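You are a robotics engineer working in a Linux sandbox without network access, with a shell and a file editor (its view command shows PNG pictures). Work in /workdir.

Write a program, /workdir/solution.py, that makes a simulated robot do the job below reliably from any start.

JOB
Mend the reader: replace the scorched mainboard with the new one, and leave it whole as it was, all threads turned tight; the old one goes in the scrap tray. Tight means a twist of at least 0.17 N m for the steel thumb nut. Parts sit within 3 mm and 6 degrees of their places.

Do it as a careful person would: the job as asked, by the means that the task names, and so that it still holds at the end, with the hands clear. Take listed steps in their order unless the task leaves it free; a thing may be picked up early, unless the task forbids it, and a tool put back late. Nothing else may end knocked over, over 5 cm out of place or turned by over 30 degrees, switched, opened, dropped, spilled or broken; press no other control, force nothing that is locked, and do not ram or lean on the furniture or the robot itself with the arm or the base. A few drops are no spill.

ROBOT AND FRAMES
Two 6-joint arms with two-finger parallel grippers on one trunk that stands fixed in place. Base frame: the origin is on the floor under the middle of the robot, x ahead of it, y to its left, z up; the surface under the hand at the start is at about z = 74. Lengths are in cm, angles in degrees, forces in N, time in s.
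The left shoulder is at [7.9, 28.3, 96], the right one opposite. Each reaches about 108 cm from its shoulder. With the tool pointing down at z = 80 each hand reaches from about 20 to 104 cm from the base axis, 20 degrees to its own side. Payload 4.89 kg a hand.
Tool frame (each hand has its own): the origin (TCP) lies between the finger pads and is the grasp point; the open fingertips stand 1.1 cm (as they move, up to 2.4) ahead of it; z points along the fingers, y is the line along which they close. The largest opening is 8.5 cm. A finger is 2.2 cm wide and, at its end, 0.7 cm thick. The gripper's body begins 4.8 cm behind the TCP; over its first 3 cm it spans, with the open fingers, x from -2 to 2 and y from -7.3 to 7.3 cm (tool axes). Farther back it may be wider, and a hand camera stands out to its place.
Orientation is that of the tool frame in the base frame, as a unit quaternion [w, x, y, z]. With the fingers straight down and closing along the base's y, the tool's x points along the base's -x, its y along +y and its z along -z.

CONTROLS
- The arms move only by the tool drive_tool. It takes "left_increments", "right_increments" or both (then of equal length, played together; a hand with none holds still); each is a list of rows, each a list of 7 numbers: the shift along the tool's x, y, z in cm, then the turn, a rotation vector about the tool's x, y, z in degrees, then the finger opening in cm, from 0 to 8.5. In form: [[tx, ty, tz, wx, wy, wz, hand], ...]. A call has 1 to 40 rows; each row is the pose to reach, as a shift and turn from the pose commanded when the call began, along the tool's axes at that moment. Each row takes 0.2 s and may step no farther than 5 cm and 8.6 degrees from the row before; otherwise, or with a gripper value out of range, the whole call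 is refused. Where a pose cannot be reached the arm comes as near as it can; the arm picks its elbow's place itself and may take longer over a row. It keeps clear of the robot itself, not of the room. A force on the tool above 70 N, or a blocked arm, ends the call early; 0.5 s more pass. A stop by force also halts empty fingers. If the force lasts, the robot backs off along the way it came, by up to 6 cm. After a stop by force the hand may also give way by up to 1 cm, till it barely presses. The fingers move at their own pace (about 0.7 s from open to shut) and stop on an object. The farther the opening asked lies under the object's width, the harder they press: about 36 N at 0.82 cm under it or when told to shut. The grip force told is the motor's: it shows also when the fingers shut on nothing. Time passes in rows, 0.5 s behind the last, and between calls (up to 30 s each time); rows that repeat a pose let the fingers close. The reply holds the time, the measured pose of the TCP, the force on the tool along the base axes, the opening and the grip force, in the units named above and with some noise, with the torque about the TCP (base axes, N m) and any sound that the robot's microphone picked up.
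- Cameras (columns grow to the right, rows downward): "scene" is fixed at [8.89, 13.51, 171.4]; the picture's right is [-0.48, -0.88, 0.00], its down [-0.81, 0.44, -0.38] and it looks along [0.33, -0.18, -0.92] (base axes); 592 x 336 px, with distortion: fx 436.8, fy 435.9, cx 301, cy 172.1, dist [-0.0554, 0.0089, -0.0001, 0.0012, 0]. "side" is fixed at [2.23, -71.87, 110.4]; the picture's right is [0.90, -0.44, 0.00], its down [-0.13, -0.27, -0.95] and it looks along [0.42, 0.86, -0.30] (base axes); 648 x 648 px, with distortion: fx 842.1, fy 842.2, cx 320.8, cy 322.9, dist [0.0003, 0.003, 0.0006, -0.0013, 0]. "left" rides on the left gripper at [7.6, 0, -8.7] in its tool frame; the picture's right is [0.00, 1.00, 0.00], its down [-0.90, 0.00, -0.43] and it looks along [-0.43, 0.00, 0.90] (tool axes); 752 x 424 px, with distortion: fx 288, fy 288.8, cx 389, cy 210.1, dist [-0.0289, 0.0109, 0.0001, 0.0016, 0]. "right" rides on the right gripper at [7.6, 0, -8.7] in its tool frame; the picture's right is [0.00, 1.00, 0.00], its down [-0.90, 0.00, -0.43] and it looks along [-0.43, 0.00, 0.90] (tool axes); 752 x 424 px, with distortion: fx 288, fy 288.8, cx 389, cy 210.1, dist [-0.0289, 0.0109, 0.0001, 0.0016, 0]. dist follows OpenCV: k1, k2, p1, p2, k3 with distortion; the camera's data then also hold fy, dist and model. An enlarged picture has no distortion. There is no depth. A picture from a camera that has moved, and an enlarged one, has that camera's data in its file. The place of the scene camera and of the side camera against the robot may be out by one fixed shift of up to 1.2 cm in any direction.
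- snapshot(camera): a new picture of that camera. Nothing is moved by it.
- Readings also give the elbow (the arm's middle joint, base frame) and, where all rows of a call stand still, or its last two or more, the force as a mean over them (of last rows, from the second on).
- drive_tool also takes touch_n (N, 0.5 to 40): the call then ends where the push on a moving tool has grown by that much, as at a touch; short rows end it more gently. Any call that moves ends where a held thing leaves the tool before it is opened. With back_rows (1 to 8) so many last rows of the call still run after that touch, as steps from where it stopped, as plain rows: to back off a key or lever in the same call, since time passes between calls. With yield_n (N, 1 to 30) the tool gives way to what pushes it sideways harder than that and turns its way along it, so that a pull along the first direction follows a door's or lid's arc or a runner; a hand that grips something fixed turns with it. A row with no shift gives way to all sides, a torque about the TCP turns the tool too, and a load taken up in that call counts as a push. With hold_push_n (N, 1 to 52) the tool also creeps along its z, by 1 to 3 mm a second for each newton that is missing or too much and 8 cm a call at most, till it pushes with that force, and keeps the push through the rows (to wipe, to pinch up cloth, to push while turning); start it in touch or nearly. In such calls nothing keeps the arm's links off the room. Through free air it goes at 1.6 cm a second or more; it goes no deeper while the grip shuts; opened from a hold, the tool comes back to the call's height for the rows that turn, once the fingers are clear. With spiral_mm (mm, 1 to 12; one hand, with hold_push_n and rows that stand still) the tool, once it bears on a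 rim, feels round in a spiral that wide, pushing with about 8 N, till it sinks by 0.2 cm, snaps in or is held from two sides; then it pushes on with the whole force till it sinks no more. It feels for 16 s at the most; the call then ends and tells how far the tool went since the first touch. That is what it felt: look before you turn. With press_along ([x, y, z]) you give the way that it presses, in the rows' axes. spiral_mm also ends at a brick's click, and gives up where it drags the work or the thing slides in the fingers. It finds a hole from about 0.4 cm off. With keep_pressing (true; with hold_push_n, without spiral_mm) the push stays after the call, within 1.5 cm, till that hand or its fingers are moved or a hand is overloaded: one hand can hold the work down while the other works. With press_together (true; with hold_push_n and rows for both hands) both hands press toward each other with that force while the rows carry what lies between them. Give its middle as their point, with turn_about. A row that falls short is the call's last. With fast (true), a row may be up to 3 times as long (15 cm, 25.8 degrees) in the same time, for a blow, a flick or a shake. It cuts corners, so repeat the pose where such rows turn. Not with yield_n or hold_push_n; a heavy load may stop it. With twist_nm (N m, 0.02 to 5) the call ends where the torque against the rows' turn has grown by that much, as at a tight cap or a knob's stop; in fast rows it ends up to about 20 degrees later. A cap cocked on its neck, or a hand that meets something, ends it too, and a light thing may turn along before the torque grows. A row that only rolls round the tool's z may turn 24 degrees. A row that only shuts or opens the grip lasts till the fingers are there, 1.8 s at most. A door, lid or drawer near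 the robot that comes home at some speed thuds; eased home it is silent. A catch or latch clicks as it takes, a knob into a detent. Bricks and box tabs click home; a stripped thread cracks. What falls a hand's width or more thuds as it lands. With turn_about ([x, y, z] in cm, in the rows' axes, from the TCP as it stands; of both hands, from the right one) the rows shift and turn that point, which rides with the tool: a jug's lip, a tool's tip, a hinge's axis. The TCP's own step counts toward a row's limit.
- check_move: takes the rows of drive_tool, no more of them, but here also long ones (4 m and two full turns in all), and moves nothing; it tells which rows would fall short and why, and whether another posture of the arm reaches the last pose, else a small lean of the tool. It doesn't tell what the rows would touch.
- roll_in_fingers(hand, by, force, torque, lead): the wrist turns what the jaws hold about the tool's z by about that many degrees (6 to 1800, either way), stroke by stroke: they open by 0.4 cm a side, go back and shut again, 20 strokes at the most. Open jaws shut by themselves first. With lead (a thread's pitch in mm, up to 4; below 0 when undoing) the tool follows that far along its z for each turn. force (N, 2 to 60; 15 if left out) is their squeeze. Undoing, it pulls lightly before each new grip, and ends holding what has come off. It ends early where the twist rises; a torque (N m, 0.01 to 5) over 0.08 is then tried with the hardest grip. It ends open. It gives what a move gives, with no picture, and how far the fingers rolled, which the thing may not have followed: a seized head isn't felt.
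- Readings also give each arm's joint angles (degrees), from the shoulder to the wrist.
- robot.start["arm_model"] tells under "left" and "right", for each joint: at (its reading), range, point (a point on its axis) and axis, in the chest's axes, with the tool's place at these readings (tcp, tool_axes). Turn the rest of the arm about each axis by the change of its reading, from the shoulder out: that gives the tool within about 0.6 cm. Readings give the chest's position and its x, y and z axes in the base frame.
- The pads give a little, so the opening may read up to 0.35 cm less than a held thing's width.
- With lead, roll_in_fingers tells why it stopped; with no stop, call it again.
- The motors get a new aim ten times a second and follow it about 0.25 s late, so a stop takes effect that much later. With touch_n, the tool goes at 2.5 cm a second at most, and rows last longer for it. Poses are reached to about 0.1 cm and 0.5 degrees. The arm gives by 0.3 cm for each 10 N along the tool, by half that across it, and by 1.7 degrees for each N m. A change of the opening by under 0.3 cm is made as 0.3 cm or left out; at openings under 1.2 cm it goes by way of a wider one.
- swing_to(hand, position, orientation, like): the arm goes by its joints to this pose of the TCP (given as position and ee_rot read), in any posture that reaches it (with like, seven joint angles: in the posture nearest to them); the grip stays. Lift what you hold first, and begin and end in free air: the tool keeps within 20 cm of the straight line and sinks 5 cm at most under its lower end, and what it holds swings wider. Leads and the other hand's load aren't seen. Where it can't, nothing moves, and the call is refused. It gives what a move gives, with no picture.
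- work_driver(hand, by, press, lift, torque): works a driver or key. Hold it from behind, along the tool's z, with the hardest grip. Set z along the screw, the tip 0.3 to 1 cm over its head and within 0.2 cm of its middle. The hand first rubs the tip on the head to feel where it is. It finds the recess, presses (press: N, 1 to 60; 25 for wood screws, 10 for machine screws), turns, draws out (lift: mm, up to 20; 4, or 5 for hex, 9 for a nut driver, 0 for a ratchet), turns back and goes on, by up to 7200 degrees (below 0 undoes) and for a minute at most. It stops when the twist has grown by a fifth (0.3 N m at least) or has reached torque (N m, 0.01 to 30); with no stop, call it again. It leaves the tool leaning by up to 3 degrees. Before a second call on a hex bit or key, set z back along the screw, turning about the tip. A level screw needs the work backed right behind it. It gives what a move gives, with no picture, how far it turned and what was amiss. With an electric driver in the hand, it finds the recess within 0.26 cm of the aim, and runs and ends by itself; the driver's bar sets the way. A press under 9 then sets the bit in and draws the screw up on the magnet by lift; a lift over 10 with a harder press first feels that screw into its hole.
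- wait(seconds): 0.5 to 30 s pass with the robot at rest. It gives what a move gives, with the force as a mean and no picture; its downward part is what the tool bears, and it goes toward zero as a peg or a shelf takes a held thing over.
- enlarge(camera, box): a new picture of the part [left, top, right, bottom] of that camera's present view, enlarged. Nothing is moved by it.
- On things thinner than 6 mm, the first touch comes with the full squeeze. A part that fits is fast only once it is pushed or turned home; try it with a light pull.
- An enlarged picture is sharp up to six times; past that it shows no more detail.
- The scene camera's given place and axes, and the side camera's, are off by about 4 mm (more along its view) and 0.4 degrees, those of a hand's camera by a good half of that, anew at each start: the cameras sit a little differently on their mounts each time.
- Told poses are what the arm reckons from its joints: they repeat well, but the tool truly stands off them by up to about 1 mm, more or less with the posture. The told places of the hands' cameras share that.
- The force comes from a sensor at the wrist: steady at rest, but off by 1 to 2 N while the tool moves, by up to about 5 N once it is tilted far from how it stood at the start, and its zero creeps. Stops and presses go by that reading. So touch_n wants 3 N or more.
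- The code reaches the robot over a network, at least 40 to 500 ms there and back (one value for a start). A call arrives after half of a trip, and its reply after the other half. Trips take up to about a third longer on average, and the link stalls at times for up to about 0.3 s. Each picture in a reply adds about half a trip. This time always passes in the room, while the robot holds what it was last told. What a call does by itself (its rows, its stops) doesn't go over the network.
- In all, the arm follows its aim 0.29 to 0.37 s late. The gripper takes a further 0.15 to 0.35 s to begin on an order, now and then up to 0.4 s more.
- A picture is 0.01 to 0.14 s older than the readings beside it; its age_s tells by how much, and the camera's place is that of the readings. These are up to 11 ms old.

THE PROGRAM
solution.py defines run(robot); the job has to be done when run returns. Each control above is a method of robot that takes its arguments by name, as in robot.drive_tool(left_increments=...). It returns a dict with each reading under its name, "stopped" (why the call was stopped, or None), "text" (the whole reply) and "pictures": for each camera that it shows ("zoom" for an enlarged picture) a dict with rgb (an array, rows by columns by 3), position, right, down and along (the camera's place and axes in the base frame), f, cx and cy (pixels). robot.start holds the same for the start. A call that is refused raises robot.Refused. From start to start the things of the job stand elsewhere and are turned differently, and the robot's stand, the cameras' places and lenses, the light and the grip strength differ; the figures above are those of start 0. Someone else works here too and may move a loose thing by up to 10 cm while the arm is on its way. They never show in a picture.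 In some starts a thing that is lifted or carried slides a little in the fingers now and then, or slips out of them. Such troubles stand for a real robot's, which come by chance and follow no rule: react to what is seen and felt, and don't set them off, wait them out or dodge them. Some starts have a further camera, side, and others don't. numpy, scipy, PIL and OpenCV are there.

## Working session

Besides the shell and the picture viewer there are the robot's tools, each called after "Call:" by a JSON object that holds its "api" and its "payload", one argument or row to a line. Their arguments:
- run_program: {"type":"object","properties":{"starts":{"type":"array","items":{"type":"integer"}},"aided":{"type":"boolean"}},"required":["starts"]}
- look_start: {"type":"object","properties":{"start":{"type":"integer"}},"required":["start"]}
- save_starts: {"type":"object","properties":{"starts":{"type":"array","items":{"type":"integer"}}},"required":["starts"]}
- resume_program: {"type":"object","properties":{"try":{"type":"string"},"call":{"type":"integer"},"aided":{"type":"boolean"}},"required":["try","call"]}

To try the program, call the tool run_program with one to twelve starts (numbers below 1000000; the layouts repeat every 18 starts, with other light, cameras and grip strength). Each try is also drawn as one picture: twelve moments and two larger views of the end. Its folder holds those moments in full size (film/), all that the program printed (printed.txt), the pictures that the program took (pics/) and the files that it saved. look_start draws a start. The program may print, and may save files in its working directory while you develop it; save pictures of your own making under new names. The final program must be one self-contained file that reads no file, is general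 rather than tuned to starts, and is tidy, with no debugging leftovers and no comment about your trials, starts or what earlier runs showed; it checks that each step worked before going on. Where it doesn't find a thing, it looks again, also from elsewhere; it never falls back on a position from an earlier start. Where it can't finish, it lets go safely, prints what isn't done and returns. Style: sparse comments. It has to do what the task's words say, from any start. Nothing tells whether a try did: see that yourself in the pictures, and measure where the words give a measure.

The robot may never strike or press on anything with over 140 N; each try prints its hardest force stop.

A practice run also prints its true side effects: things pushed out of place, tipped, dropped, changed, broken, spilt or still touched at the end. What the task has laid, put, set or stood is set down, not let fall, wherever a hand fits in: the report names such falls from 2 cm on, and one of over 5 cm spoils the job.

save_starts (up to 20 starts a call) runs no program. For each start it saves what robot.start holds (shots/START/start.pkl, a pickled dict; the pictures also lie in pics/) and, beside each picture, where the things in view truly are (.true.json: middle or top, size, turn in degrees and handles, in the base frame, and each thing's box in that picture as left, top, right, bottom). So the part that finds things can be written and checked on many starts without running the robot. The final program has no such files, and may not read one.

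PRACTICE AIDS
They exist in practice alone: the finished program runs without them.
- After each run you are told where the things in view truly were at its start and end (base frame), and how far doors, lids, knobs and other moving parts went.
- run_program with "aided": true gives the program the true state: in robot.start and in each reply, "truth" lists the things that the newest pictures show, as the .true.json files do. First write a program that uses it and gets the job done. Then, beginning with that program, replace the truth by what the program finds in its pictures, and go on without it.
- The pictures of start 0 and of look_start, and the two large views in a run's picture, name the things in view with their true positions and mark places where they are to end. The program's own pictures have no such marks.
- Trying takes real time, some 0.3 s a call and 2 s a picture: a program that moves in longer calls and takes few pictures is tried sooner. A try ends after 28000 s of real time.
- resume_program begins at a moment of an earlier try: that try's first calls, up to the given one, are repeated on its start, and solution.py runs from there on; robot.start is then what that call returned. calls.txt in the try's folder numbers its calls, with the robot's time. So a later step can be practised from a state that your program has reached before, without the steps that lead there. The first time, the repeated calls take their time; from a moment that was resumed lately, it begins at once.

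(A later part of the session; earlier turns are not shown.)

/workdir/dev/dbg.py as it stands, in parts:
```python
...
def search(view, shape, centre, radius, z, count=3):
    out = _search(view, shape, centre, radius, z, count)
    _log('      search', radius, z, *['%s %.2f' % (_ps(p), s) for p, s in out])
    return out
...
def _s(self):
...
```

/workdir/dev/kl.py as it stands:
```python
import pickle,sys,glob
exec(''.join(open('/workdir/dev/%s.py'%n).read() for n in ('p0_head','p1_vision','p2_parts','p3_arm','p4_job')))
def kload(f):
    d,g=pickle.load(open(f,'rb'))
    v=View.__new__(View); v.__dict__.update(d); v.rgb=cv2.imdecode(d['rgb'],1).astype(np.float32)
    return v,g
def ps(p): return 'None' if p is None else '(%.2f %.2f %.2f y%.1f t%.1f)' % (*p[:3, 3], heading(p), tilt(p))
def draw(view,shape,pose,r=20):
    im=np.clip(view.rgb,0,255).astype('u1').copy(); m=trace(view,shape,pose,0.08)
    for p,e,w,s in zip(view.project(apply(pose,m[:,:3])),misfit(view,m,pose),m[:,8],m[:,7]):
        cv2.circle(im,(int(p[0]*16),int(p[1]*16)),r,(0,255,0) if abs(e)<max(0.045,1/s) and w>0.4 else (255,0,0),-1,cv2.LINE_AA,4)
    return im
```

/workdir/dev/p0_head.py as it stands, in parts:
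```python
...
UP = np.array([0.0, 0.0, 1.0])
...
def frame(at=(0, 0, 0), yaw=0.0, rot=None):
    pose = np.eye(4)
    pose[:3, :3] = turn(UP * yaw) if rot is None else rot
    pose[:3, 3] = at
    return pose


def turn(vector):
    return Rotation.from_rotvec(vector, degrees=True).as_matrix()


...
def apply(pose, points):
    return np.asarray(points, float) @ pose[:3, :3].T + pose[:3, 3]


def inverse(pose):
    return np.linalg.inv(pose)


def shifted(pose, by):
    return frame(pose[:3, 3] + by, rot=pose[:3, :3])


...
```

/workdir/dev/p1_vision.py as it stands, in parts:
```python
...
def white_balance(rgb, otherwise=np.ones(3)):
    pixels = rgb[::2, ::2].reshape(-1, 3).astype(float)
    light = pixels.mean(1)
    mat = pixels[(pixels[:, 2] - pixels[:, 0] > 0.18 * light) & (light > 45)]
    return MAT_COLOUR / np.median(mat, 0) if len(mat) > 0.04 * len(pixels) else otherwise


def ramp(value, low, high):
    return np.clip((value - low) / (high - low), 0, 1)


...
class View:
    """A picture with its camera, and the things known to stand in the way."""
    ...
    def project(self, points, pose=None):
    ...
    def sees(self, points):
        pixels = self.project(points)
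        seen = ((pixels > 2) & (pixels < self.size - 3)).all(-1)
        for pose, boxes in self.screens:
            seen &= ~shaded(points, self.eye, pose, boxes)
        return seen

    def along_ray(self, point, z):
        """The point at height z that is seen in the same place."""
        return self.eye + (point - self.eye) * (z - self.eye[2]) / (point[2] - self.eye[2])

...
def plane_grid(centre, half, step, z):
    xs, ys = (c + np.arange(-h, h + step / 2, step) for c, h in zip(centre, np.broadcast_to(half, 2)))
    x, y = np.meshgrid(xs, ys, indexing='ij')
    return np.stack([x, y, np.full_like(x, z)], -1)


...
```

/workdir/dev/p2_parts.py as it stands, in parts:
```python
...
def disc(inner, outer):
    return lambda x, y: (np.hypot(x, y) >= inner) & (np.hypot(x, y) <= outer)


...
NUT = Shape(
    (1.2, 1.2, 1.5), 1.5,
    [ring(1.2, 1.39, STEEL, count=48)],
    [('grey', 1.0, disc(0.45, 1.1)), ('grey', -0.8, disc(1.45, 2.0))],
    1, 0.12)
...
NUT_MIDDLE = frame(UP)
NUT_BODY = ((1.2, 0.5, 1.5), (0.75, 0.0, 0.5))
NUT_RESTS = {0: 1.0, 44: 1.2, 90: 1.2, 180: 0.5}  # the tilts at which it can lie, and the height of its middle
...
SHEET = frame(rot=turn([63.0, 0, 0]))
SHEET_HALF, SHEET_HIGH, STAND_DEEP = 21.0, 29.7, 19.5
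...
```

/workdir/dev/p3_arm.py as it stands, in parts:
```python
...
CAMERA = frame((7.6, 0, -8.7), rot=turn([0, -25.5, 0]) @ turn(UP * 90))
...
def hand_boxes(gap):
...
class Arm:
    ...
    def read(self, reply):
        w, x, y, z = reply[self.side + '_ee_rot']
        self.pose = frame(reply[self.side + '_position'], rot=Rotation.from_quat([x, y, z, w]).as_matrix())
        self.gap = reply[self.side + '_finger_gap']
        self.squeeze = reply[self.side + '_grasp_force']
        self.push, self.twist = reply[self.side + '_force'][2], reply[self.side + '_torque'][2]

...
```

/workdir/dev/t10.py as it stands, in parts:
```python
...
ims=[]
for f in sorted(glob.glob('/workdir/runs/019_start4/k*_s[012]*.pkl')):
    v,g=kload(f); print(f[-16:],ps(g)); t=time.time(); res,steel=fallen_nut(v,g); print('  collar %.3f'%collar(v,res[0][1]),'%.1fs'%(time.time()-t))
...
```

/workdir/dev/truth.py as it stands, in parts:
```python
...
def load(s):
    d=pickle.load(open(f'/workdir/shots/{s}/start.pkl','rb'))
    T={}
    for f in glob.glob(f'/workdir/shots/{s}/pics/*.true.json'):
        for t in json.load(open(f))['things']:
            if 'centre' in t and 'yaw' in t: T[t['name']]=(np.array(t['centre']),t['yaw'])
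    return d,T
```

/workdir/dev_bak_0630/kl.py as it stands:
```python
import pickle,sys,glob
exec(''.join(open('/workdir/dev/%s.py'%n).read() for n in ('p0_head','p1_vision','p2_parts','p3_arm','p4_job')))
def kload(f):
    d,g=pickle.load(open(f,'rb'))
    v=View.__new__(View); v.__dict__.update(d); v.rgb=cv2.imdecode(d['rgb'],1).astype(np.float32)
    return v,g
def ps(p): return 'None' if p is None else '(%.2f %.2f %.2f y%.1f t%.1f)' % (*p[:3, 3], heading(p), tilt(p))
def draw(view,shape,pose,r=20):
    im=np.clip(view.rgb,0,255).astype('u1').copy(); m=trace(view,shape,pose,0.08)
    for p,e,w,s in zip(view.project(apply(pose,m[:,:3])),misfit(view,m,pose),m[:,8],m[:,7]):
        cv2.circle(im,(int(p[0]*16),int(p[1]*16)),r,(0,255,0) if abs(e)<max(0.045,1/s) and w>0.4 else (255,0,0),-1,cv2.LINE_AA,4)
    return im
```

View /workdir/m.png

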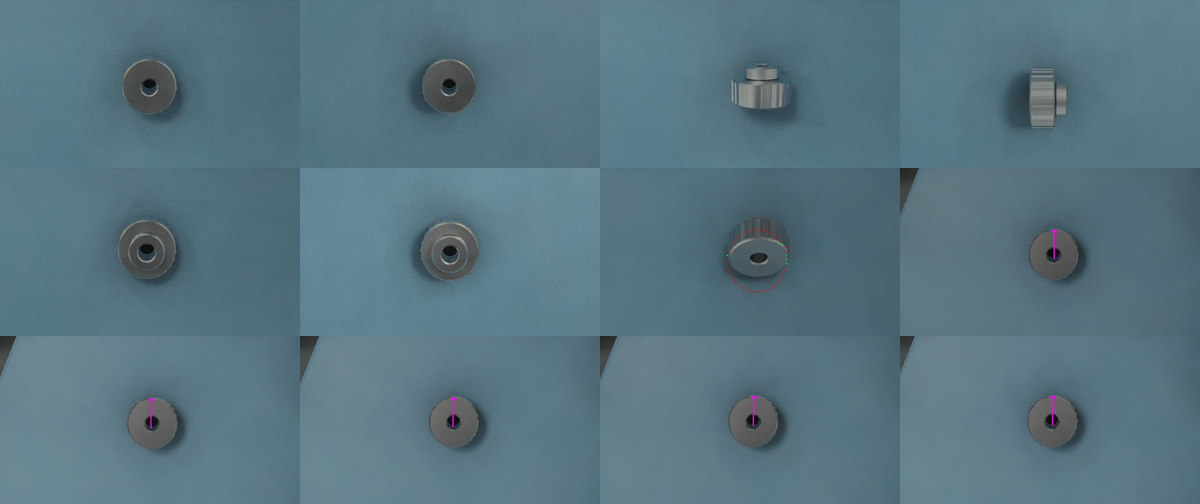

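```bash
cd /workdir/dev; cat > t12.py <<'E'
exec(open('kl.py').read())
import time
def nut_faces(pose, eye, points):
    """A number for the face of the nut that each ray meets, zero beside it."""
    start = apply(inverse(pose), eye)
    ray = apply(inverse(pose), points) - start
    faces, nearest = np.zeros(points.shape[:-1]), np.inf
    flat = (ray[..., :2] ** 2).sum(-1) + 1e-9
    closest = -(ray[..., :2] @ start[:2]) / flat
    for number, (radius, low, high) in enumerate(NUT_BODY):
        half = np.sqrt(np.maximum(closest ** 2 - (start[:2] @ start[:2] - radius ** 2) / flat, 0))
        ends = np.sort([(z - start[2]) / (ray[..., 2] + 1e-9) for z in (low, high)], 0)
        depth = np.maximum(closest - half, ends[0])
        hit = (depth < np.minimum(closest + half, ends[1])) & (depth < nearest)
        out = np.linalg.norm(start[:2] + depth[..., None] * ray[..., :2], axis=-1)
        faces = np.where(hit, 2 * number + 1 + (out < radius - 1e-3) - 2 * (out < 0.36), faces)
        nearest = np.where(hit, depth, nearest)
    return faces

def edge_field(image, faint):
    """The direction of edges as a doubled angle, near unit length where they are not faint."""
    gx, gy = np.gradient(cv2.GaussianBlur(np.float32(image), (0, 0), SIG), axis=(0, 1))
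    field = np.atleast_3d((gx + 1j * gy) ** 2).mean(-1)
    field /= abs(field) + faint ** 2
    return np.float32([field.real, field.imag])

def fallen(view, foot, step=0.06):
    centre = foot + UP
    grid = plane_grid(centre[:2], 4.2, step, centre[2])
    window = plane_grid(centre[:2], 30 * step, step, centre[2])
    pixels = view.project(grid).astype(np.float32)
    img = cv2.remap(cv2.GaussianBlur(view.rgb,(0,0),1.2), pixels[..., 0], pixels[..., 1], cv2.INTER_LINEAR)
    seen = edge_field(img, FAINT) * view.sees(grid)
    found = {}
    for fall, height in NUT_RESTS.items():
        for yaw in range(0, 360 if fall % 180 else 1, 10):
            pose = frame(foot + UP * height, rot=turn(UP * yaw) @ turn([0, fall, 0])) @ inverse(NUT_MIDDLE)
            model = edge_field(nut_faces(pose, view.eye, window), 0.25)
            total = np.hypot(*model).sum()
            score = sum(cv2.filter2D(a, -1, b, borderType=cv2.BORDER_CONSTANT) for a, b in zip(seen, model))
            at = np.unravel_index(score.argmax(), score.shape)
            found[fall, yaw] = score[at]/total, total*step, shifted(pose, grid[at] - centre)
    return found
SIG=float(sys.argv[1]); FAINT=float(sys.argv[2])
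fs=sorted(glob.glob('/workdir/runs/019_start4/k*_s[012]*.pkl'))+sorted(glob.glob('/workdir/runs/020_start63/k*nutA*'))[:22]+sorted(glob.glob('/workdir/runs/020_start65/k*_nut.pkl'))[::2]+sorted(glob.glob('/workdir/runs/020_start66/k*_nut.pkl'))[::3]
for f in fs:
    v,g=kload(f); v.screens=v.screens[:1]; t=time.time(); foot=g[:3,3].copy()
    if 'nutA' in f and foot[2]>74.5: foot=v.along_ray(foot+UP,75)-UP
    foot[2]=74 if foot[2]<74.5 else foot[2]
    r=fallen(v,foot); s=''
    for fall in NUT_RESTS:
        k=max((k for k in r if k[0]==fall),key=lambda k:r[k][0]); s+=' | %d y%3d %.2f L%.0f'%(*k,r[k][0],r[k][1])
    print(f[14:],'%.1f'%foot[2],s,'%.1fs'%(time.time()-t))
E
python t12.py 1.0 2.0
```

```text
019_start4/k0056_s00.pkl 74.0  | 0 y  0 0.70 L31 | 44 y210 0.66 L31 | 90 y110 0.32 L24 | 180 y  0 0.49 L45 0.3s
019_start4/k0058_s090.pkl 74.0  | 0 y  0 0.72 L31 | 44 y260 0.62 L31 | 90 y320 0.31 L26 | 180 y  0 0.47 L45 0.3s
019_start4/k0068_s10.pkl 74.0  | 0 y  0 0.43 L31 | 44 y100 0.46 L30 | 90 y260 0.36 L22 | 180 y  0 0.39 L45 0.3s
019_start4/k0070_s190.pkl 74.0  | 0 y  0 0.37 L31 | 44 y190 0.39 L30 | 90 y  0 0.56 L22 | 180 y  0 0.32 L45 0.3s
019_start4/k0080_s20.pkl 74.0  | 0 y  0 0.68 L31 | 44 y210 0.72 L31 | 90 y110 0.36 L24 | 180 y  0 0.62 L45 0.3s
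019_start4/k0082_s290.pkl 74.0  | 0 y  0 0.73 L31 | 44 y240 0.69 L31 | 90 y250 0.37 L29 | 180 y  0 0.64 L45 0.3s
020_start63/k0242_nutA.pkl 74.0  | 0 y  0 0.11 L31 | 44 y 20 0.19 L31 | 90 y190 0.36 L29 | 180 y  0 0.10 L45 0.3s
020_start63/k0251_nutA.pkl 74.0  | 0 y  0 0.26 L30 | 44 y190 0.29 L30 | 90 y 10 0.38 L27 | 180 y  0 0.26 L44 0.3s
020_start63/k0255_nutA.pkl 74.0  | 0 y  0 0.25 L33 | 44 y 30 0.25 L33 | 90 y120 0.30 L32 | 180 y  0 0.21 L48 0.3s
020_start63/k0257_nutA.pkl 74.0  | 0 y  0 0.25 L33 | 44 y 30 0.26 L33 | 90 y280 0.36 L26 | 180 y  0 0.22 L48 0.3s
020_start63/k0263_nutA.pkl 74.0  | 0 y  0 0.57 L31 | 44 y180 0.61 L31 | 90 y170 0.39 L29 | 180 y  0 0.36 L46 0.3s
020_start63/k0279_nutA.pkl 74.0  | 0 y  0 0.42 L30 | 44 y 40 0.60 L30 | 90 y230 0.38 L27 | 180 y  0 0.31 L44 0.3s
020_start63/k0282_nutA.pkl 74.0  | 0 y  0 0.14 L31 | 44 y210 0.18 L31 | 90 y 20 0.30 L26 | 180 y  0 0.12 L45 0.3s
020_start63/k0284_nutA.pkl 74.0  | 0 y  0 0.18 L31 | 44 y100 0.28 L30 | 90 y 90 0.37 L25 | 180 y  0 0.16 L45 0.3s
020_start63/k0295_nutA.pkl 74.0  | 0 y  0 0.22 L31 | 44 y330 0.29 L29 | 90 y170 0.36 L25 | 180 y  0 0.18 L44 0.3s
020_start63/k0298_nutA.pkl 74.0  | 0 y  0 0.19 L31 | 44 y130 0.21 L30 | 90 y180 0.27 L27 | 180 y  0 0.17 L45 0.3s
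020_start63/k0300_nutA.pkl 74.0  | 0 y  0 0.14 L31 | 44 y  0 0.16 L30 | 90 y180 0.29 L27 | 180 y  0 0.12 L45 0.3s
020_start63/k0304_nutA.pkl 74.0  | 0 y  0 0.13 L31 | 44 y  0 0.15 L31 | 90 y180 0.27 L28 | 180 y  0 0.11 L46 0.3s
020_start63/k0315_nutA.pkl 74.0  | 0 y  0 0.17 L30 | 44 y 10 0.19 L30 | 90 y180 0.24 L22 | 180 y  0 0.13 L44 0.3s
020_start63/k0318_nutA.pkl 74.0  | 0 y  0 0.18 L31 | 44 y 20 0.21 L30 | 90 y180 0.27 L22 | 180 y  0 0.12 L45 0.3s
020_start63/k0320_nutA.pkl 74.0  | 0 y  0 0.15 L31 | 44 y 10 0.21 L30 | 90 y180 0.25 L22 | 180 y  0 0.11 L45 0.3s
020_start63/k0324_nutA.pkl 74.0  | 0 y  0 0.16 L30 | 44 y180 0.19 L30 | 90 y180 0.24 L22 | 180 y  0 0.12 L44 0.3s
020_start63/k0326_nutA.pkl 74.0  | 0 y  0 0.17 L31 | 44 y 10 0.20 L30 | 90 y180 0.24 L22 | 180 y  0 0.12 L45 0.3s
020_start63/k0329_nutA.pkl 74.0  | 0 y  0 0.76 L31 | 44 y110 0.56 L31 | 90 y170 0.34 L22 | 180 y  0 0.47 L45 0.3s
020_start63/k0340_nutA.pkl 74.0  | 0 y  0 0.76 L31 | 44 y160 0.64 L31 | 90 y160 0.36 L27 | 180 y  0 0.47 L45 0.3s
020_start63/k0351_nutA.pkl 74.0  | 0 y  0 0.76 L31 | 44 y160 0.64 L31 | 90 y160 0.36 L27 | 180 y  0 0.48 L45 0.3s
020_start63/k0360_nutA.pkl 74.0  | 0 y  0 0.77 L31 | 44 y160 0.62 L31 | 90 y200 0.37 L22 | 180 y  0 0.48 L45 0.3s
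020_start63/k0371_nutA.pkl 74.0  | 0 y  0 0.76 L31 | 44 y160 0.62 L31 | 90 y200 0.36 L22 | 180 y  0 0.49 L45 0.2s
020_start65/k0017_nut.pkl 78.0  | 0 y  0 0.77 L34 | 44 y 60 0.56 L35 | 90 y 60 0.42 L34 | 180 y  0 0.49 L47 0.2s
020_start65/k0054_nut.pkl 78.0  | 0 y  0 0.15 L34 | 44 y 50 0.26 L33 | 90 y240 0.22 L34 | 180 y  0 0.17 L46 0.3s
020_start65/k0058_nut.pkl 78.0  | 0 y  0 0.76 L34 | 44 y290 0.55 L35 | 90 y250 0.44 L35 | 180 y  0 0.41 L48 0.3s
020_start65/k0243_nut.pkl 74.0  | 0 y  0 0.82 L34 | 44 y200 0.61 L35 | 90 y180 0.43 L34 | 180 y  0 0.46 L48 0.3s
020_start65/k0263_nut.pkl 78.6  | 0 y  0 0.74 L33 | 44 y140 0.68 L33 | 90 y130 0.39 L33 | 180 y  0 0.46 L48 0.3s
020_start65/k0301_nut.pkl 74.0  | 0 y  0 0.76 L31 | 44 y190 0.72 L31 | 90 y200 0.37 L29 | 180 y  0 0.52 L45 0.3s
020_start65/k0321_nut.pkl 78.6  | 0 y  0 0.18 L34 | 44 y 60 0.26 L32 | 90 y150 0.19 L38 | 180 y  0 0.17 L47 0.3s
020_start65/k0326_nut.pkl 78.6  | 0 y  0 0.20 L34 | 44 y 60 0.26 L32 | 90 y240 0.21 L35 | 180 y  0 0.18 L47 0.3s
020_start65/k0330_nut.pkl 78.6  | 0 y  0 0.73 L34 | 44 y200 0.54 L35 | 90 y160 0.41 L36 | 180 y  0 0.45 L48 0.3s
020_start66/k0017_nut.pkl 78.0  | 0 y  0 0.78 L34 | 44 y 80 0.57 L35 | 90 y 80 0.39 L33 | 180 y  0 0.50 L47 0.3s
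020_start66/k0056_nut.pkl 78.0  | 0 y  0 0.74 L31 | 44 y290 0.57 L31 | 90 y 80 0.33 L26 | 180 y  0 0.50 L45 0.3s
020_start66/k0245_nut.pkl 74.0  | 0 y  0 0.81 L34 | 44 y160 0.59 L35 | 90 y140 0.42 L34 | 180 y  0 0.46 L48 0.3s
020_start66/k0267_nut.pkl 78.6  | 0 y  0 0.75 L34 | 44 y150 0.55 L35 | 90 y150 0.43 L34 | 180 y  0 0.46 L48 0.3s
020_start66/k0321_nut.pkl 78.6  | 0 y  0 0.73 L33 | 44 y200 0.65 L33 | 90 y220 0.41 L34 | 180 y  0 0.45 L48 0.3s
```

```bash
cd /workdir/dev; cat > t13.py <<'E'
src=open('t12.py').read().split("SIG=float")[0]; exec(src)
SIG=1.0;FAINT=2.0
ims=[]
for f,fall in (('019_start4/k0056_s00',0),('019_start4/k0068_s10',90),('019_start4/k0070_s190',90),('019_start4/k0080_s20',180),('020_start63/k0279_nutA',44)):
    v,g=kload('/workdir/runs/'+f+'.pkl'); foot=g[:3,3].copy(); foot[2]=74
    r=fallen(v,foot); k=max((k for k in r if k[0]==fall),key=lambda k:r[k][0]); pose=r[k][2]
    if fall==90: print(k,apply(pose,UP*0.75))
    c=apply(pose,UP); grid=plane_grid(c[:2],2.0,0.015,75); px=v.project(grid).astype('f')
    im=cv2.remap(v.rgb,px[...,0],px[...,1],1); im=np.clip((im-40)*2,0,255); F=nut_faces(pose,v.eye,grid); e=np.hypot(*np.gradient(F))>0; o=im.copy(); o[e]=(255,0,0)
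    ims.append(np.vstack([im,o]))
cv2.imwrite('/workdir/m.png',np.hstack(ims)[...,::-1])
E
python t13.py
```

```text
(90, 260) [56.52341204 34.26620194 75.2       ]
(90, 0) [55.87 33.54 75.2 ][ WARN:0@1.929] global loadsave.cpp:1063 imwrite_ Unsupported depth image for selected encoder is fallbacked to CV_8U.
```

View /workdir/m.png

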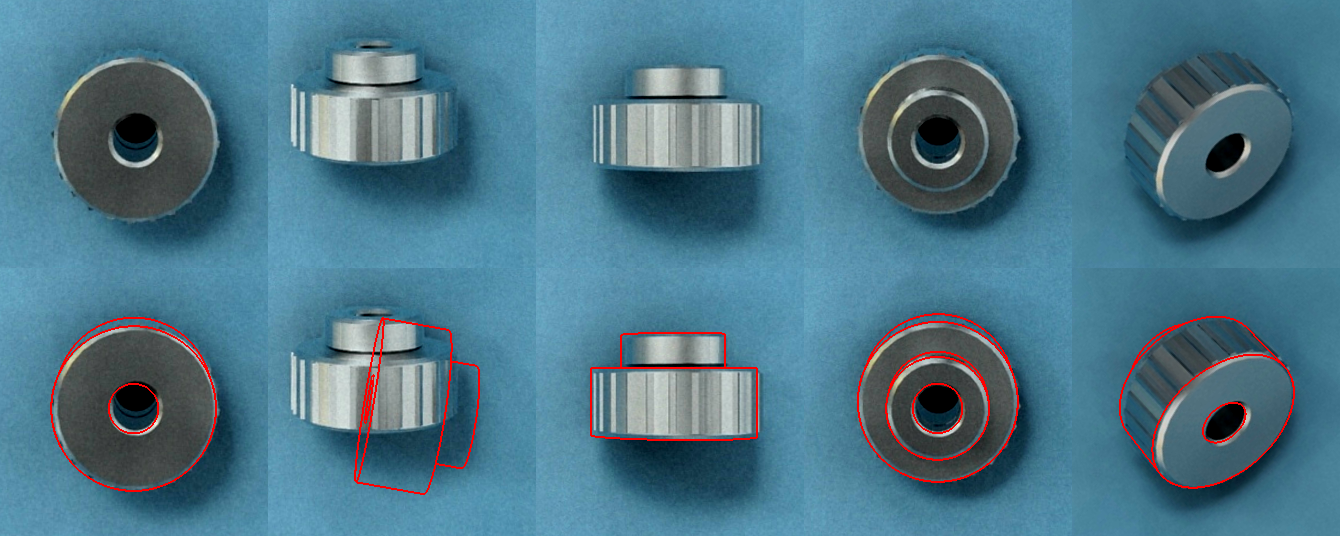

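```bash
cd /workdir/dev; python - <<'E'
s=open('t12.py').read()
a=s.index('def nut_faces'); b=s.index('def edge_field')
s=s[:a]+'''def nut_faces(pose, eye, points):
    """A sketch of the nut along the rays to the points; steel that mirrors the table hardly shows."""
    start = apply(inverse(pose), eye)
    ray = apply(inverse(pose), points) - start
    ray /= np.linalg.norm(ray, axis=-1, keepdims=True)
    sketch, nearest = np.zeros(points.shape[:-1]), np.inf
    flat = (ray[..., :2] ** 2).sum(-1) + 1e-9
    closest = -(ray[..., :2] @ start[:2]) / flat
    for radius, low, high in NUT_BODY:
        half = np.sqrt(np.maximum(closest ** 2 - (start[:2] @ start[:2] - radius ** 2) / flat, 0))
        ends = np.sort([(z - start[2]) / (ray[..., 2] + 1e-9) for z in (low, high)], 0)
        depth = np.maximum(closest - half, ends[0])
        hit = (depth < np.minimum(closest + half, ends[1])) & (depth < nearest)
        x, y, _ = np.moveaxis(start + depth[..., None] * ray, -1, 0)
        side = depth > ends[0]
        normal = np.where(side[..., None], np.stack([x, y, 0 * x], -1) / radius, UP)
        rise = (ray - 2 * (ray * normal).sum(-1, keepdims=True) * normal) @ pose[2, :3]
        tone = np.where(side, 2 + (radius > 1) * KN * np.sin(20 * np.arctan2(y, x)), 0.8 * radius)
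        sketch = np.where(hit, np.where(np.hypot(x, y) < 0.36, -1, tone * np.interp(rise, [-0.3, 0.1], [DIM, 1])), sketch)
        nearest = np.where(hit, depth, nearest)
    return sketch

'''+s[b:]
s=s.replace("window), 0.25)","window), 0.07)").replace("SIG=float(sys.argv[1]);","KN=float(sys.argv[3]);DIM=float(sys.argv[4]);SIG=float(sys.argv[1]);")
s=s.replace("found[fall, yaw] = score[at]/total, total*step,","found[fall, yaw] = (score[at]-0.35*total)*step, score[at]/total,").replace("%.2f L%.0f","%5.1f %.2f").replace("[:22]","[:20]").replace("[::2]","[:1]").replace("[::3]","[2:5]")
open('t12.py','w').write(s)
E
python t12.py 1.0 2.0 0.7 0.1
```

```text
019_start4/k0056_s00.pkl 74.0  | 0 y  0  14.2 0.69 | 44 y190  10.8 0.61 | 90 y110  -5.5 0.25 | 180 y  0  10.3 0.55 0.3s
019_start4/k0058_s090.pkl 74.0  | 0 y  0  14.9 0.71 | 44 y260  10.3 0.59 | 90 y180  -6.5 0.23 | 180 y  0   9.6 0.54 0.3s
019_start4/k0068_s10.pkl 74.0  | 0 y  0   2.8 0.42 | 44 y120   2.8 0.41 | 90 y  0   6.0 0.45 | 180 y  0   1.5 0.38 0.3s
019_start4/k0070_s190.pkl 74.0  | 0 y  0   0.3 0.36 | 44 y290   0.0 0.35 | 90 y  0   3.8 0.42 | 180 y  0  -1.6 0.32 0.3s
019_start4/k0080_s20.pkl 74.0  | 0 y  0  13.7 0.68 | 44 y190  12.9 0.65 | 90 y130  -1.6 0.32 | 180 y  0  15.0 0.64 0.3s
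019_start4/k0082_s290.pkl 74.0  | 0 y  0  15.3 0.72 | 44 y250  12.5 0.65 | 90 y330  -2.4 0.31 | 180 y  0  16.5 0.67 0.3s
020_start63/k0242_nutA.pkl 74.0  | 0 y  0 -10.0 0.11 | 44 y190  -9.5 0.13 | 90 y100  -7.9 0.20 | 180 y  0 -13.0 0.10 0.3s
020_start63/k0251_nutA.pkl 74.0  | 0 y  0  -3.7 0.26 | 44 y310  -5.3 0.23 | 90 y110  -6.1 0.24 | 180 y  0  -4.4 0.26 0.3s
020_start63/k0255_nutA.pkl 74.0  | 0 y  0  -5.0 0.23 | 44 y120  -5.6 0.22 | 90 y110  -6.5 0.24 | 180 y  0  -8.0 0.21 0.3s
020_start63/k0257_nutA.pkl 74.0  | 0 y  0  -5.2 0.23 | 44 y170  -5.7 0.22 | 90 y120  -6.6 0.24 | 180 y  0  -7.8 0.21 0.3s
020_start63/k0263_nutA.pkl 74.0  | 0 y  0   8.9 0.57 | 44 y190   8.9 0.56 | 90 y270  -5.1 0.26 | 180 y  0   2.5 0.40 0.3s
020_start63/k0279_nutA.pkl 74.0  | 0 y  0   1.7 0.39 | 44 y 40   6.4 0.49 | 90 y130  -4.0 0.27 | 180 y  0  -2.5 0.30 0.3s
020_start63/k0282_nutA.pkl 74.0  | 0 y  0  -8.2 0.15 | 44 y210  -7.2 0.18 | 90 y290  -8.1 0.20 | 180 y  0 -12.0 0.12 0.3s
020_start63/k0284_nutA.pkl 74.0  | 0 y  0  -7.3 0.17 | 44 y230  -7.2 0.18 | 90 y180  -4.7 0.26 | 180 y  0 -10.1 0.16 0.3s
020_start63/k0295_nutA.pkl 74.0  | 0 y  0  -5.5 0.21 | 44 y320  -5.3 0.23 | 90 y260  -4.0 0.28 | 180 y  0  -8.5 0.18 0.3s
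020_start63/k0298_nutA.pkl 74.0  | 0 y  0  -6.5 0.19 | 44 y220  -7.2 0.18 | 90 y240  -8.1 0.21 | 180 y  0  -9.4 0.17 0.3s
020_start63/k0300_nutA.pkl 74.0  | 0 y  0  -9.0 0.13 | 44 y180 -10.1 0.12 | 90 y270 -12.1 0.13 | 180 y  0 -12.1 0.11 0.3s
020_start63/k0304_nutA.pkl 74.0  | 0 y  0  -9.6 0.12 | 44 y210 -10.1 0.11 | 90 y270 -12.5 0.13 | 180 y  0 -13.2 0.10 0.3s
020_start63/k0315_nutA.pkl 74.0  | 0 y  0  -7.7 0.16 | 44 y110  -8.7 0.15 | 90 y100 -10.9 0.15 | 180 y  0 -10.9 0.13 0.3s
020_start63/k0318_nutA.pkl 74.0  | 0 y  0  -7.3 0.17 | 44 y 80  -8.8 0.15 | 90 y100 -11.0 0.16 | 180 y  0 -10.9 0.14 0.3s
020_start63/k0320_nutA.pkl 74.0  | 0 y  0  -8.6 0.14 | 44 y110  -9.0 0.14 | 90 y100 -10.6 0.16 | 180 y  0 -12.3 0.11 0.3s
020_start63/k0324_nutA.pkl 74.0  | 0 y  0  -8.1 0.15 | 44 y100  -9.5 0.13 | 90 y100 -11.2 0.15 | 180 y  0 -11.4 0.12 0.3s
020_start63/k0326_nutA.pkl 74.0  | 0 y  0  -7.8 0.16 | 44 y 80  -9.3 0.14 | 90 y100 -11.8 0.14 | 180 y  0 -11.5 0.12 0.3s
020_start63/k0329_nutA.pkl 74.0  | 0 y  0  15.7 0.74 | 44 y110   6.8 0.51 | 90 y160  -6.7 0.23 | 180 y  0   8.6 0.52 0.3s
020_start63/k0340_nutA.pkl 74.0  | 0 y  0  15.6 0.73 | 44 y150   8.2 0.54 | 90 y250  -5.5 0.25 | 180 y  0   8.8 0.52 0.3s
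020_start63/k0351_nutA.pkl 74.0  | 0 y  0  16.0 0.74 | 44 y140   8.2 0.54 | 90 y 90  -5.1 0.26 | 180 y  0   9.7 0.54 0.3s
020_start65/k0017_nut.pkl 78.0  | 0 y  0  18.4 0.75 | 44 y 60   8.4 0.53 | 90 y130  -2.7 0.31 | 180 y  0   4.5 0.43 0.3s
020_start66/k0054_nut.pkl 78.0  | 0 y  0 -10.3 0.12 | 44 y270 -10.3 0.13 | 90 y270 -12.9 0.12 | 180 y  0 -13.7 0.11 0.3s
020_start66/k0056_nut.pkl 78.0  | 0 y  0  15.5 0.73 | 44 y290   8.4 0.55 | 90 y230  -6.5 0.23 | 180 y  0  10.9 0.56 0.3s
020_start66/k0058_nut.pkl 78.0  | 0 y  0  14.5 0.67 | 44 y310   7.1 0.50 | 90 y 20  -7.7 0.23 | 180 y  0   1.0 0.37 0.3s
```

```bash
cd /workdir/dev; cat vt.py | head -32; cat ../runs/020_start63/pics/279_left.json; ls ../runs/020_start63/pics/*left.png ../runs/020_start63/pics/*scene.png | xargs -n1 basename | tr '\n' ' '; grep "leaflet" ../runs/020_start63/log.txt | cut -c1-100
```

```text
import pickle
exec(open('/workdir/dev/p0_head.py').read()+open('/workdir/dev/p1_vision.py').read()+open('/workdir/dev/p2_parts.py').read())
def tip(gap): return float(np.interp(gap,[0,2.4,4,5.6,7,8.5],[2.4,2.4,2.26,2.0,1.65,1.12]))
def fingers(gap):
    e=tip(gap); h=gap/2
    b=[((-3.8,-4.5,-20),(3.8,4.5,-4.8))]
    for lo,hi,z0,z1,w in ((h-0.05,h+1.6,e-4,e+0.08,1.25),(min(h,1.2),7.5,-6,e-3.4,2.1)):
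        b+=[((-w,lo,z0),(w,hi,z1)),((-w,-hi,z0),(w,-lo,z1))]
    return b
def mk(d,gain,mount=np.zeros(6)):
    return View(d['pic'],gain,mount,[(frame(d['p'],rot=d['R']),fingers(d['gap']))])
def draw(view,shape,pose,scale=1):
    im=np.clip(view.rgb,0,255).astype('u1').copy()
    m=trace(view,shape,pose,0.08); e=misfit(view,m,pose); px=view.project(apply(pose,m[:,:3]))
    for p,ee,w,s in zip(px,e,m[:,8],m[:,7]):
        cv2.circle(im,(int(p[0]*16),int(p[1]*16)),20,(0,255,0) if abs(ee)<max(0.045,1/s) and w>0.4 else (255,0,0),-1,cv2.LINE_AA,4)
    return cv2.resize(im,(int(752*scale),int(424*scale)),interpolation=cv2.INTER_AREA)
def sheet(ims,cols,name='/workdir/m.png'):
    ims=list(ims)
    while len(ims)%cols: ims.append(ims[0]*0)
    cv2.imwrite(name,np.vstack([np.hstack(ims[i:i+cols]) for i in range(0,len(ims),cols)])[...,::-1])
def diag(views,shape,pose):
    import copy
    for i,ed in enumerate(shape.edges):
        s=copy.copy(shape); e2=copy.copy(ed); e2.reach=9; s.edges=[e2]; out=[]
        for v in views:
            m=trace(v,s,pose,0.12)
            if len(m): 
                e=-misfit(v,m,pose); ok=m[:,8]>0.4
                if ok.sum()>3: out.append('%+.3f/%.3f(%d/%d)'%(np.median(e[ok]),1.48*np.median(abs(e[ok]-np.median(e[ok]))),ok.sum(),len(m)))
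        print('  edge',i,' '.join(out))
def ps(p): return '%s yaw %.2f tilt %.2f'%(p[:3,3].round(3),heading(p),tilt(p))
{"position": [65.84, -2.48, 92.25], "right": [0.2058, 0.9786, 0.0026], "down": [0.8824, -0.1868, 0.4319], "along": [0.4231, -0.0865, -0.902], "f": 288.0, "cx": 389.0, "cy": 210.1, "fy": 288.8, "dist": [-0.0289, 0.0109, 0.0001, 0.0016, 0], "model": "radial", "age_s": 0.113}000_left.png 000_scene.png 004_scene.png 005_left.png 059_left.png 105_left.png 126_left.png 148_left.png 279_left.png 292_left.png 301_left.png 322_left.png 339_left.png 346_left.png 360_left.png 367_left.png 372_scene.png [   5    7.0]    -> leaflet (74.80 13.40 74.00 y-78.0 t0.0) ('cover', '(59.55 14.25 76.00 y78.0 t0.0
```

```bash
cd /workdir/dev; cat > t14.py <<'E'
exec(open('kl.py').read())
import json
from PIL import Image
def pic(f):
    d=json.load(open(f[:-4]+'.json')); d['rgb']=np.array(Image.open(f).convert('RGB')); return d
R='/workdir/runs/020_start63/pics/'
leaf=frame((74.8,13.4,74),-78)
_cc=colour_classes
def colour_classes(rgb):
    c=_cc(rgb); light=rgb.mean(-1); r,g,b=np.moveaxis(rgb/(light[...,None]+4),-1,0)
    c['steel']=ramp(abs(b-r),0.33,0.2)*ramp(abs(g-b),0.2,0.1)*ramp(light,25,45); return c
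V={'old':NUT.patches,
 'A':[('grey',1.0,disc(0.45,1.1)),('grey',-1.6,disc(1.6,2.2))],
 'B':[('steel',1.0,disc(0.0,1.1)),('steel',-1.6,disc(1.7,2.3))]}
for n in ('279_left','292_left','301_left','322_left','339_left','346_left','360_left','367_left','372_scene'):
    p=pic(R+n+'.png'); v=View(p,white_balance(p['rgb']))
    v.screens=[(leaf@SHEET,[((-SHEET_HALF-1,-1,-1),(SHEET_HALF+1,SHEET_HIGH+1,0.1))])]
    if 'left' in n: v.screens.append((v.told@inverse(CAMERA),hand_boxes(3.46)))
    print(n,[bool(v.sees(np.array([q]))[0]) for q in ((59.3,-3.8,75),(54.5,30.7,75),(51,-1,75))])
    for k,pt in V.items():
        NUT.patches=pt
        print('  ',k,*['(%.0f %.0f) %.2f'%(*q[:2,3],s) for q,s in search(v,NUT,(58,14),24,74,4)])
E
python t14.py
```

```text
279_left [False, False, False]
   old (75 17) 0.30 (65 5) 0.30 (74 16) 0.27 (77 2) 0.25
   A (65 5) 0.29 (75 17) 0.26 (74 16) 0.23 (65 4) 0.21
   B (75 17) 0.33 (78 2) 0.29 (65 5) 0.26 (68 11) 0.26
292_left [True, True, False]
   old (59 -4) 1.00 (58 16) 0.79 (45 36) 0.64 (45 38) 0.53
   A (59 -4) 1.00 (58 16) 0.78 (45 36) 0.39 (66 9) 0.33
   B (58 16) 0.84 (59 -4) 0.84 (66 9) 0.51 (68 17) 0.46
301_left [True, True, True]
   old (59 -4) 1.00 (51 -1) 0.99 (44 26) 0.65 (44 23) 0.65
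   A (51 -1) 1.00 (59 -4) 1.00 (44 23) 0.52 (44 25) 0.38
   B (45 23) 0.60 (59 -4) 0.59 (51 -1) 0.43 (44 24) 0.43
322_left [False, True, False]
   old (65 11) 0.73 (43 35) 0.66 (55 31) 0.48 (64 12) 0.46
   A (65 11) 0.66 (55 31) 0.48 (71 32) 0.39 (43 35) 0.39
   B (55 31) 0.82 (65 11) 0.76 (71 32) 0.50 (43 35) 0.44
339_left [False, True, False]
   old (75 13) 0.73 (73 20) 0.70 (55 11) 0.67 (42 24) 0.66
   A (75 13) 0.61 (54 31) 0.61 (55 11) 0.57 (73 20) 0.54
   B (54 31) 0.78 (64 12) 0.71 (75 13) 0.67 (55 11) 0.64
346_left [False, True, False]
   old (42 20) 0.66 (65 10) 0.53 (42 21) 0.52 (66 11) 0.50
   A (55 31) 0.45 (42 20) 0.40 (71 30) 0.37 (57 21) 0.32
   B (54 31) 0.66 (71 30) 0.47 (42 20) 0.43 (78 0) 0.41
360_left [False, False, False]
   old (42 -9) 0.73 (41 0) 0.68 (78 -2) 0.64 (42 22) 0.63
   A (78 -2) 0.53 (42 -9) 0.53 (77 4) 0.46 (57 20) 0.43
   B (78 -2) 0.60 (42 -9) 0.54 (57 20) 0.54 (77 4) 0.53
367_left [True, False, False]
   old (42 24) 0.63 (72 27) 0.59 (65 11) 0.56 (40 -4) 0.54
   A (72 27) 0.50 (73 25) 0.31 (73 24) 0.31 (42 24) 0.30
   B (72 27) 0.59 (72 26) 0.40 (73 23) 0.39 (79 -6) 0.39
372_scene [True, False, True]
   old (50 -0) 0.99 (79 -5) 0.81 (70 33) 0.76 (76 9) 0.67
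   A (50 -0) 0.96 (79 -5) 0.69 (70 33) 0.59 (56 29) 0.39
   B (50 -0) 0.88 (79 -5) 0.67 (70 33) 0.61 (77 1) 0.44
```

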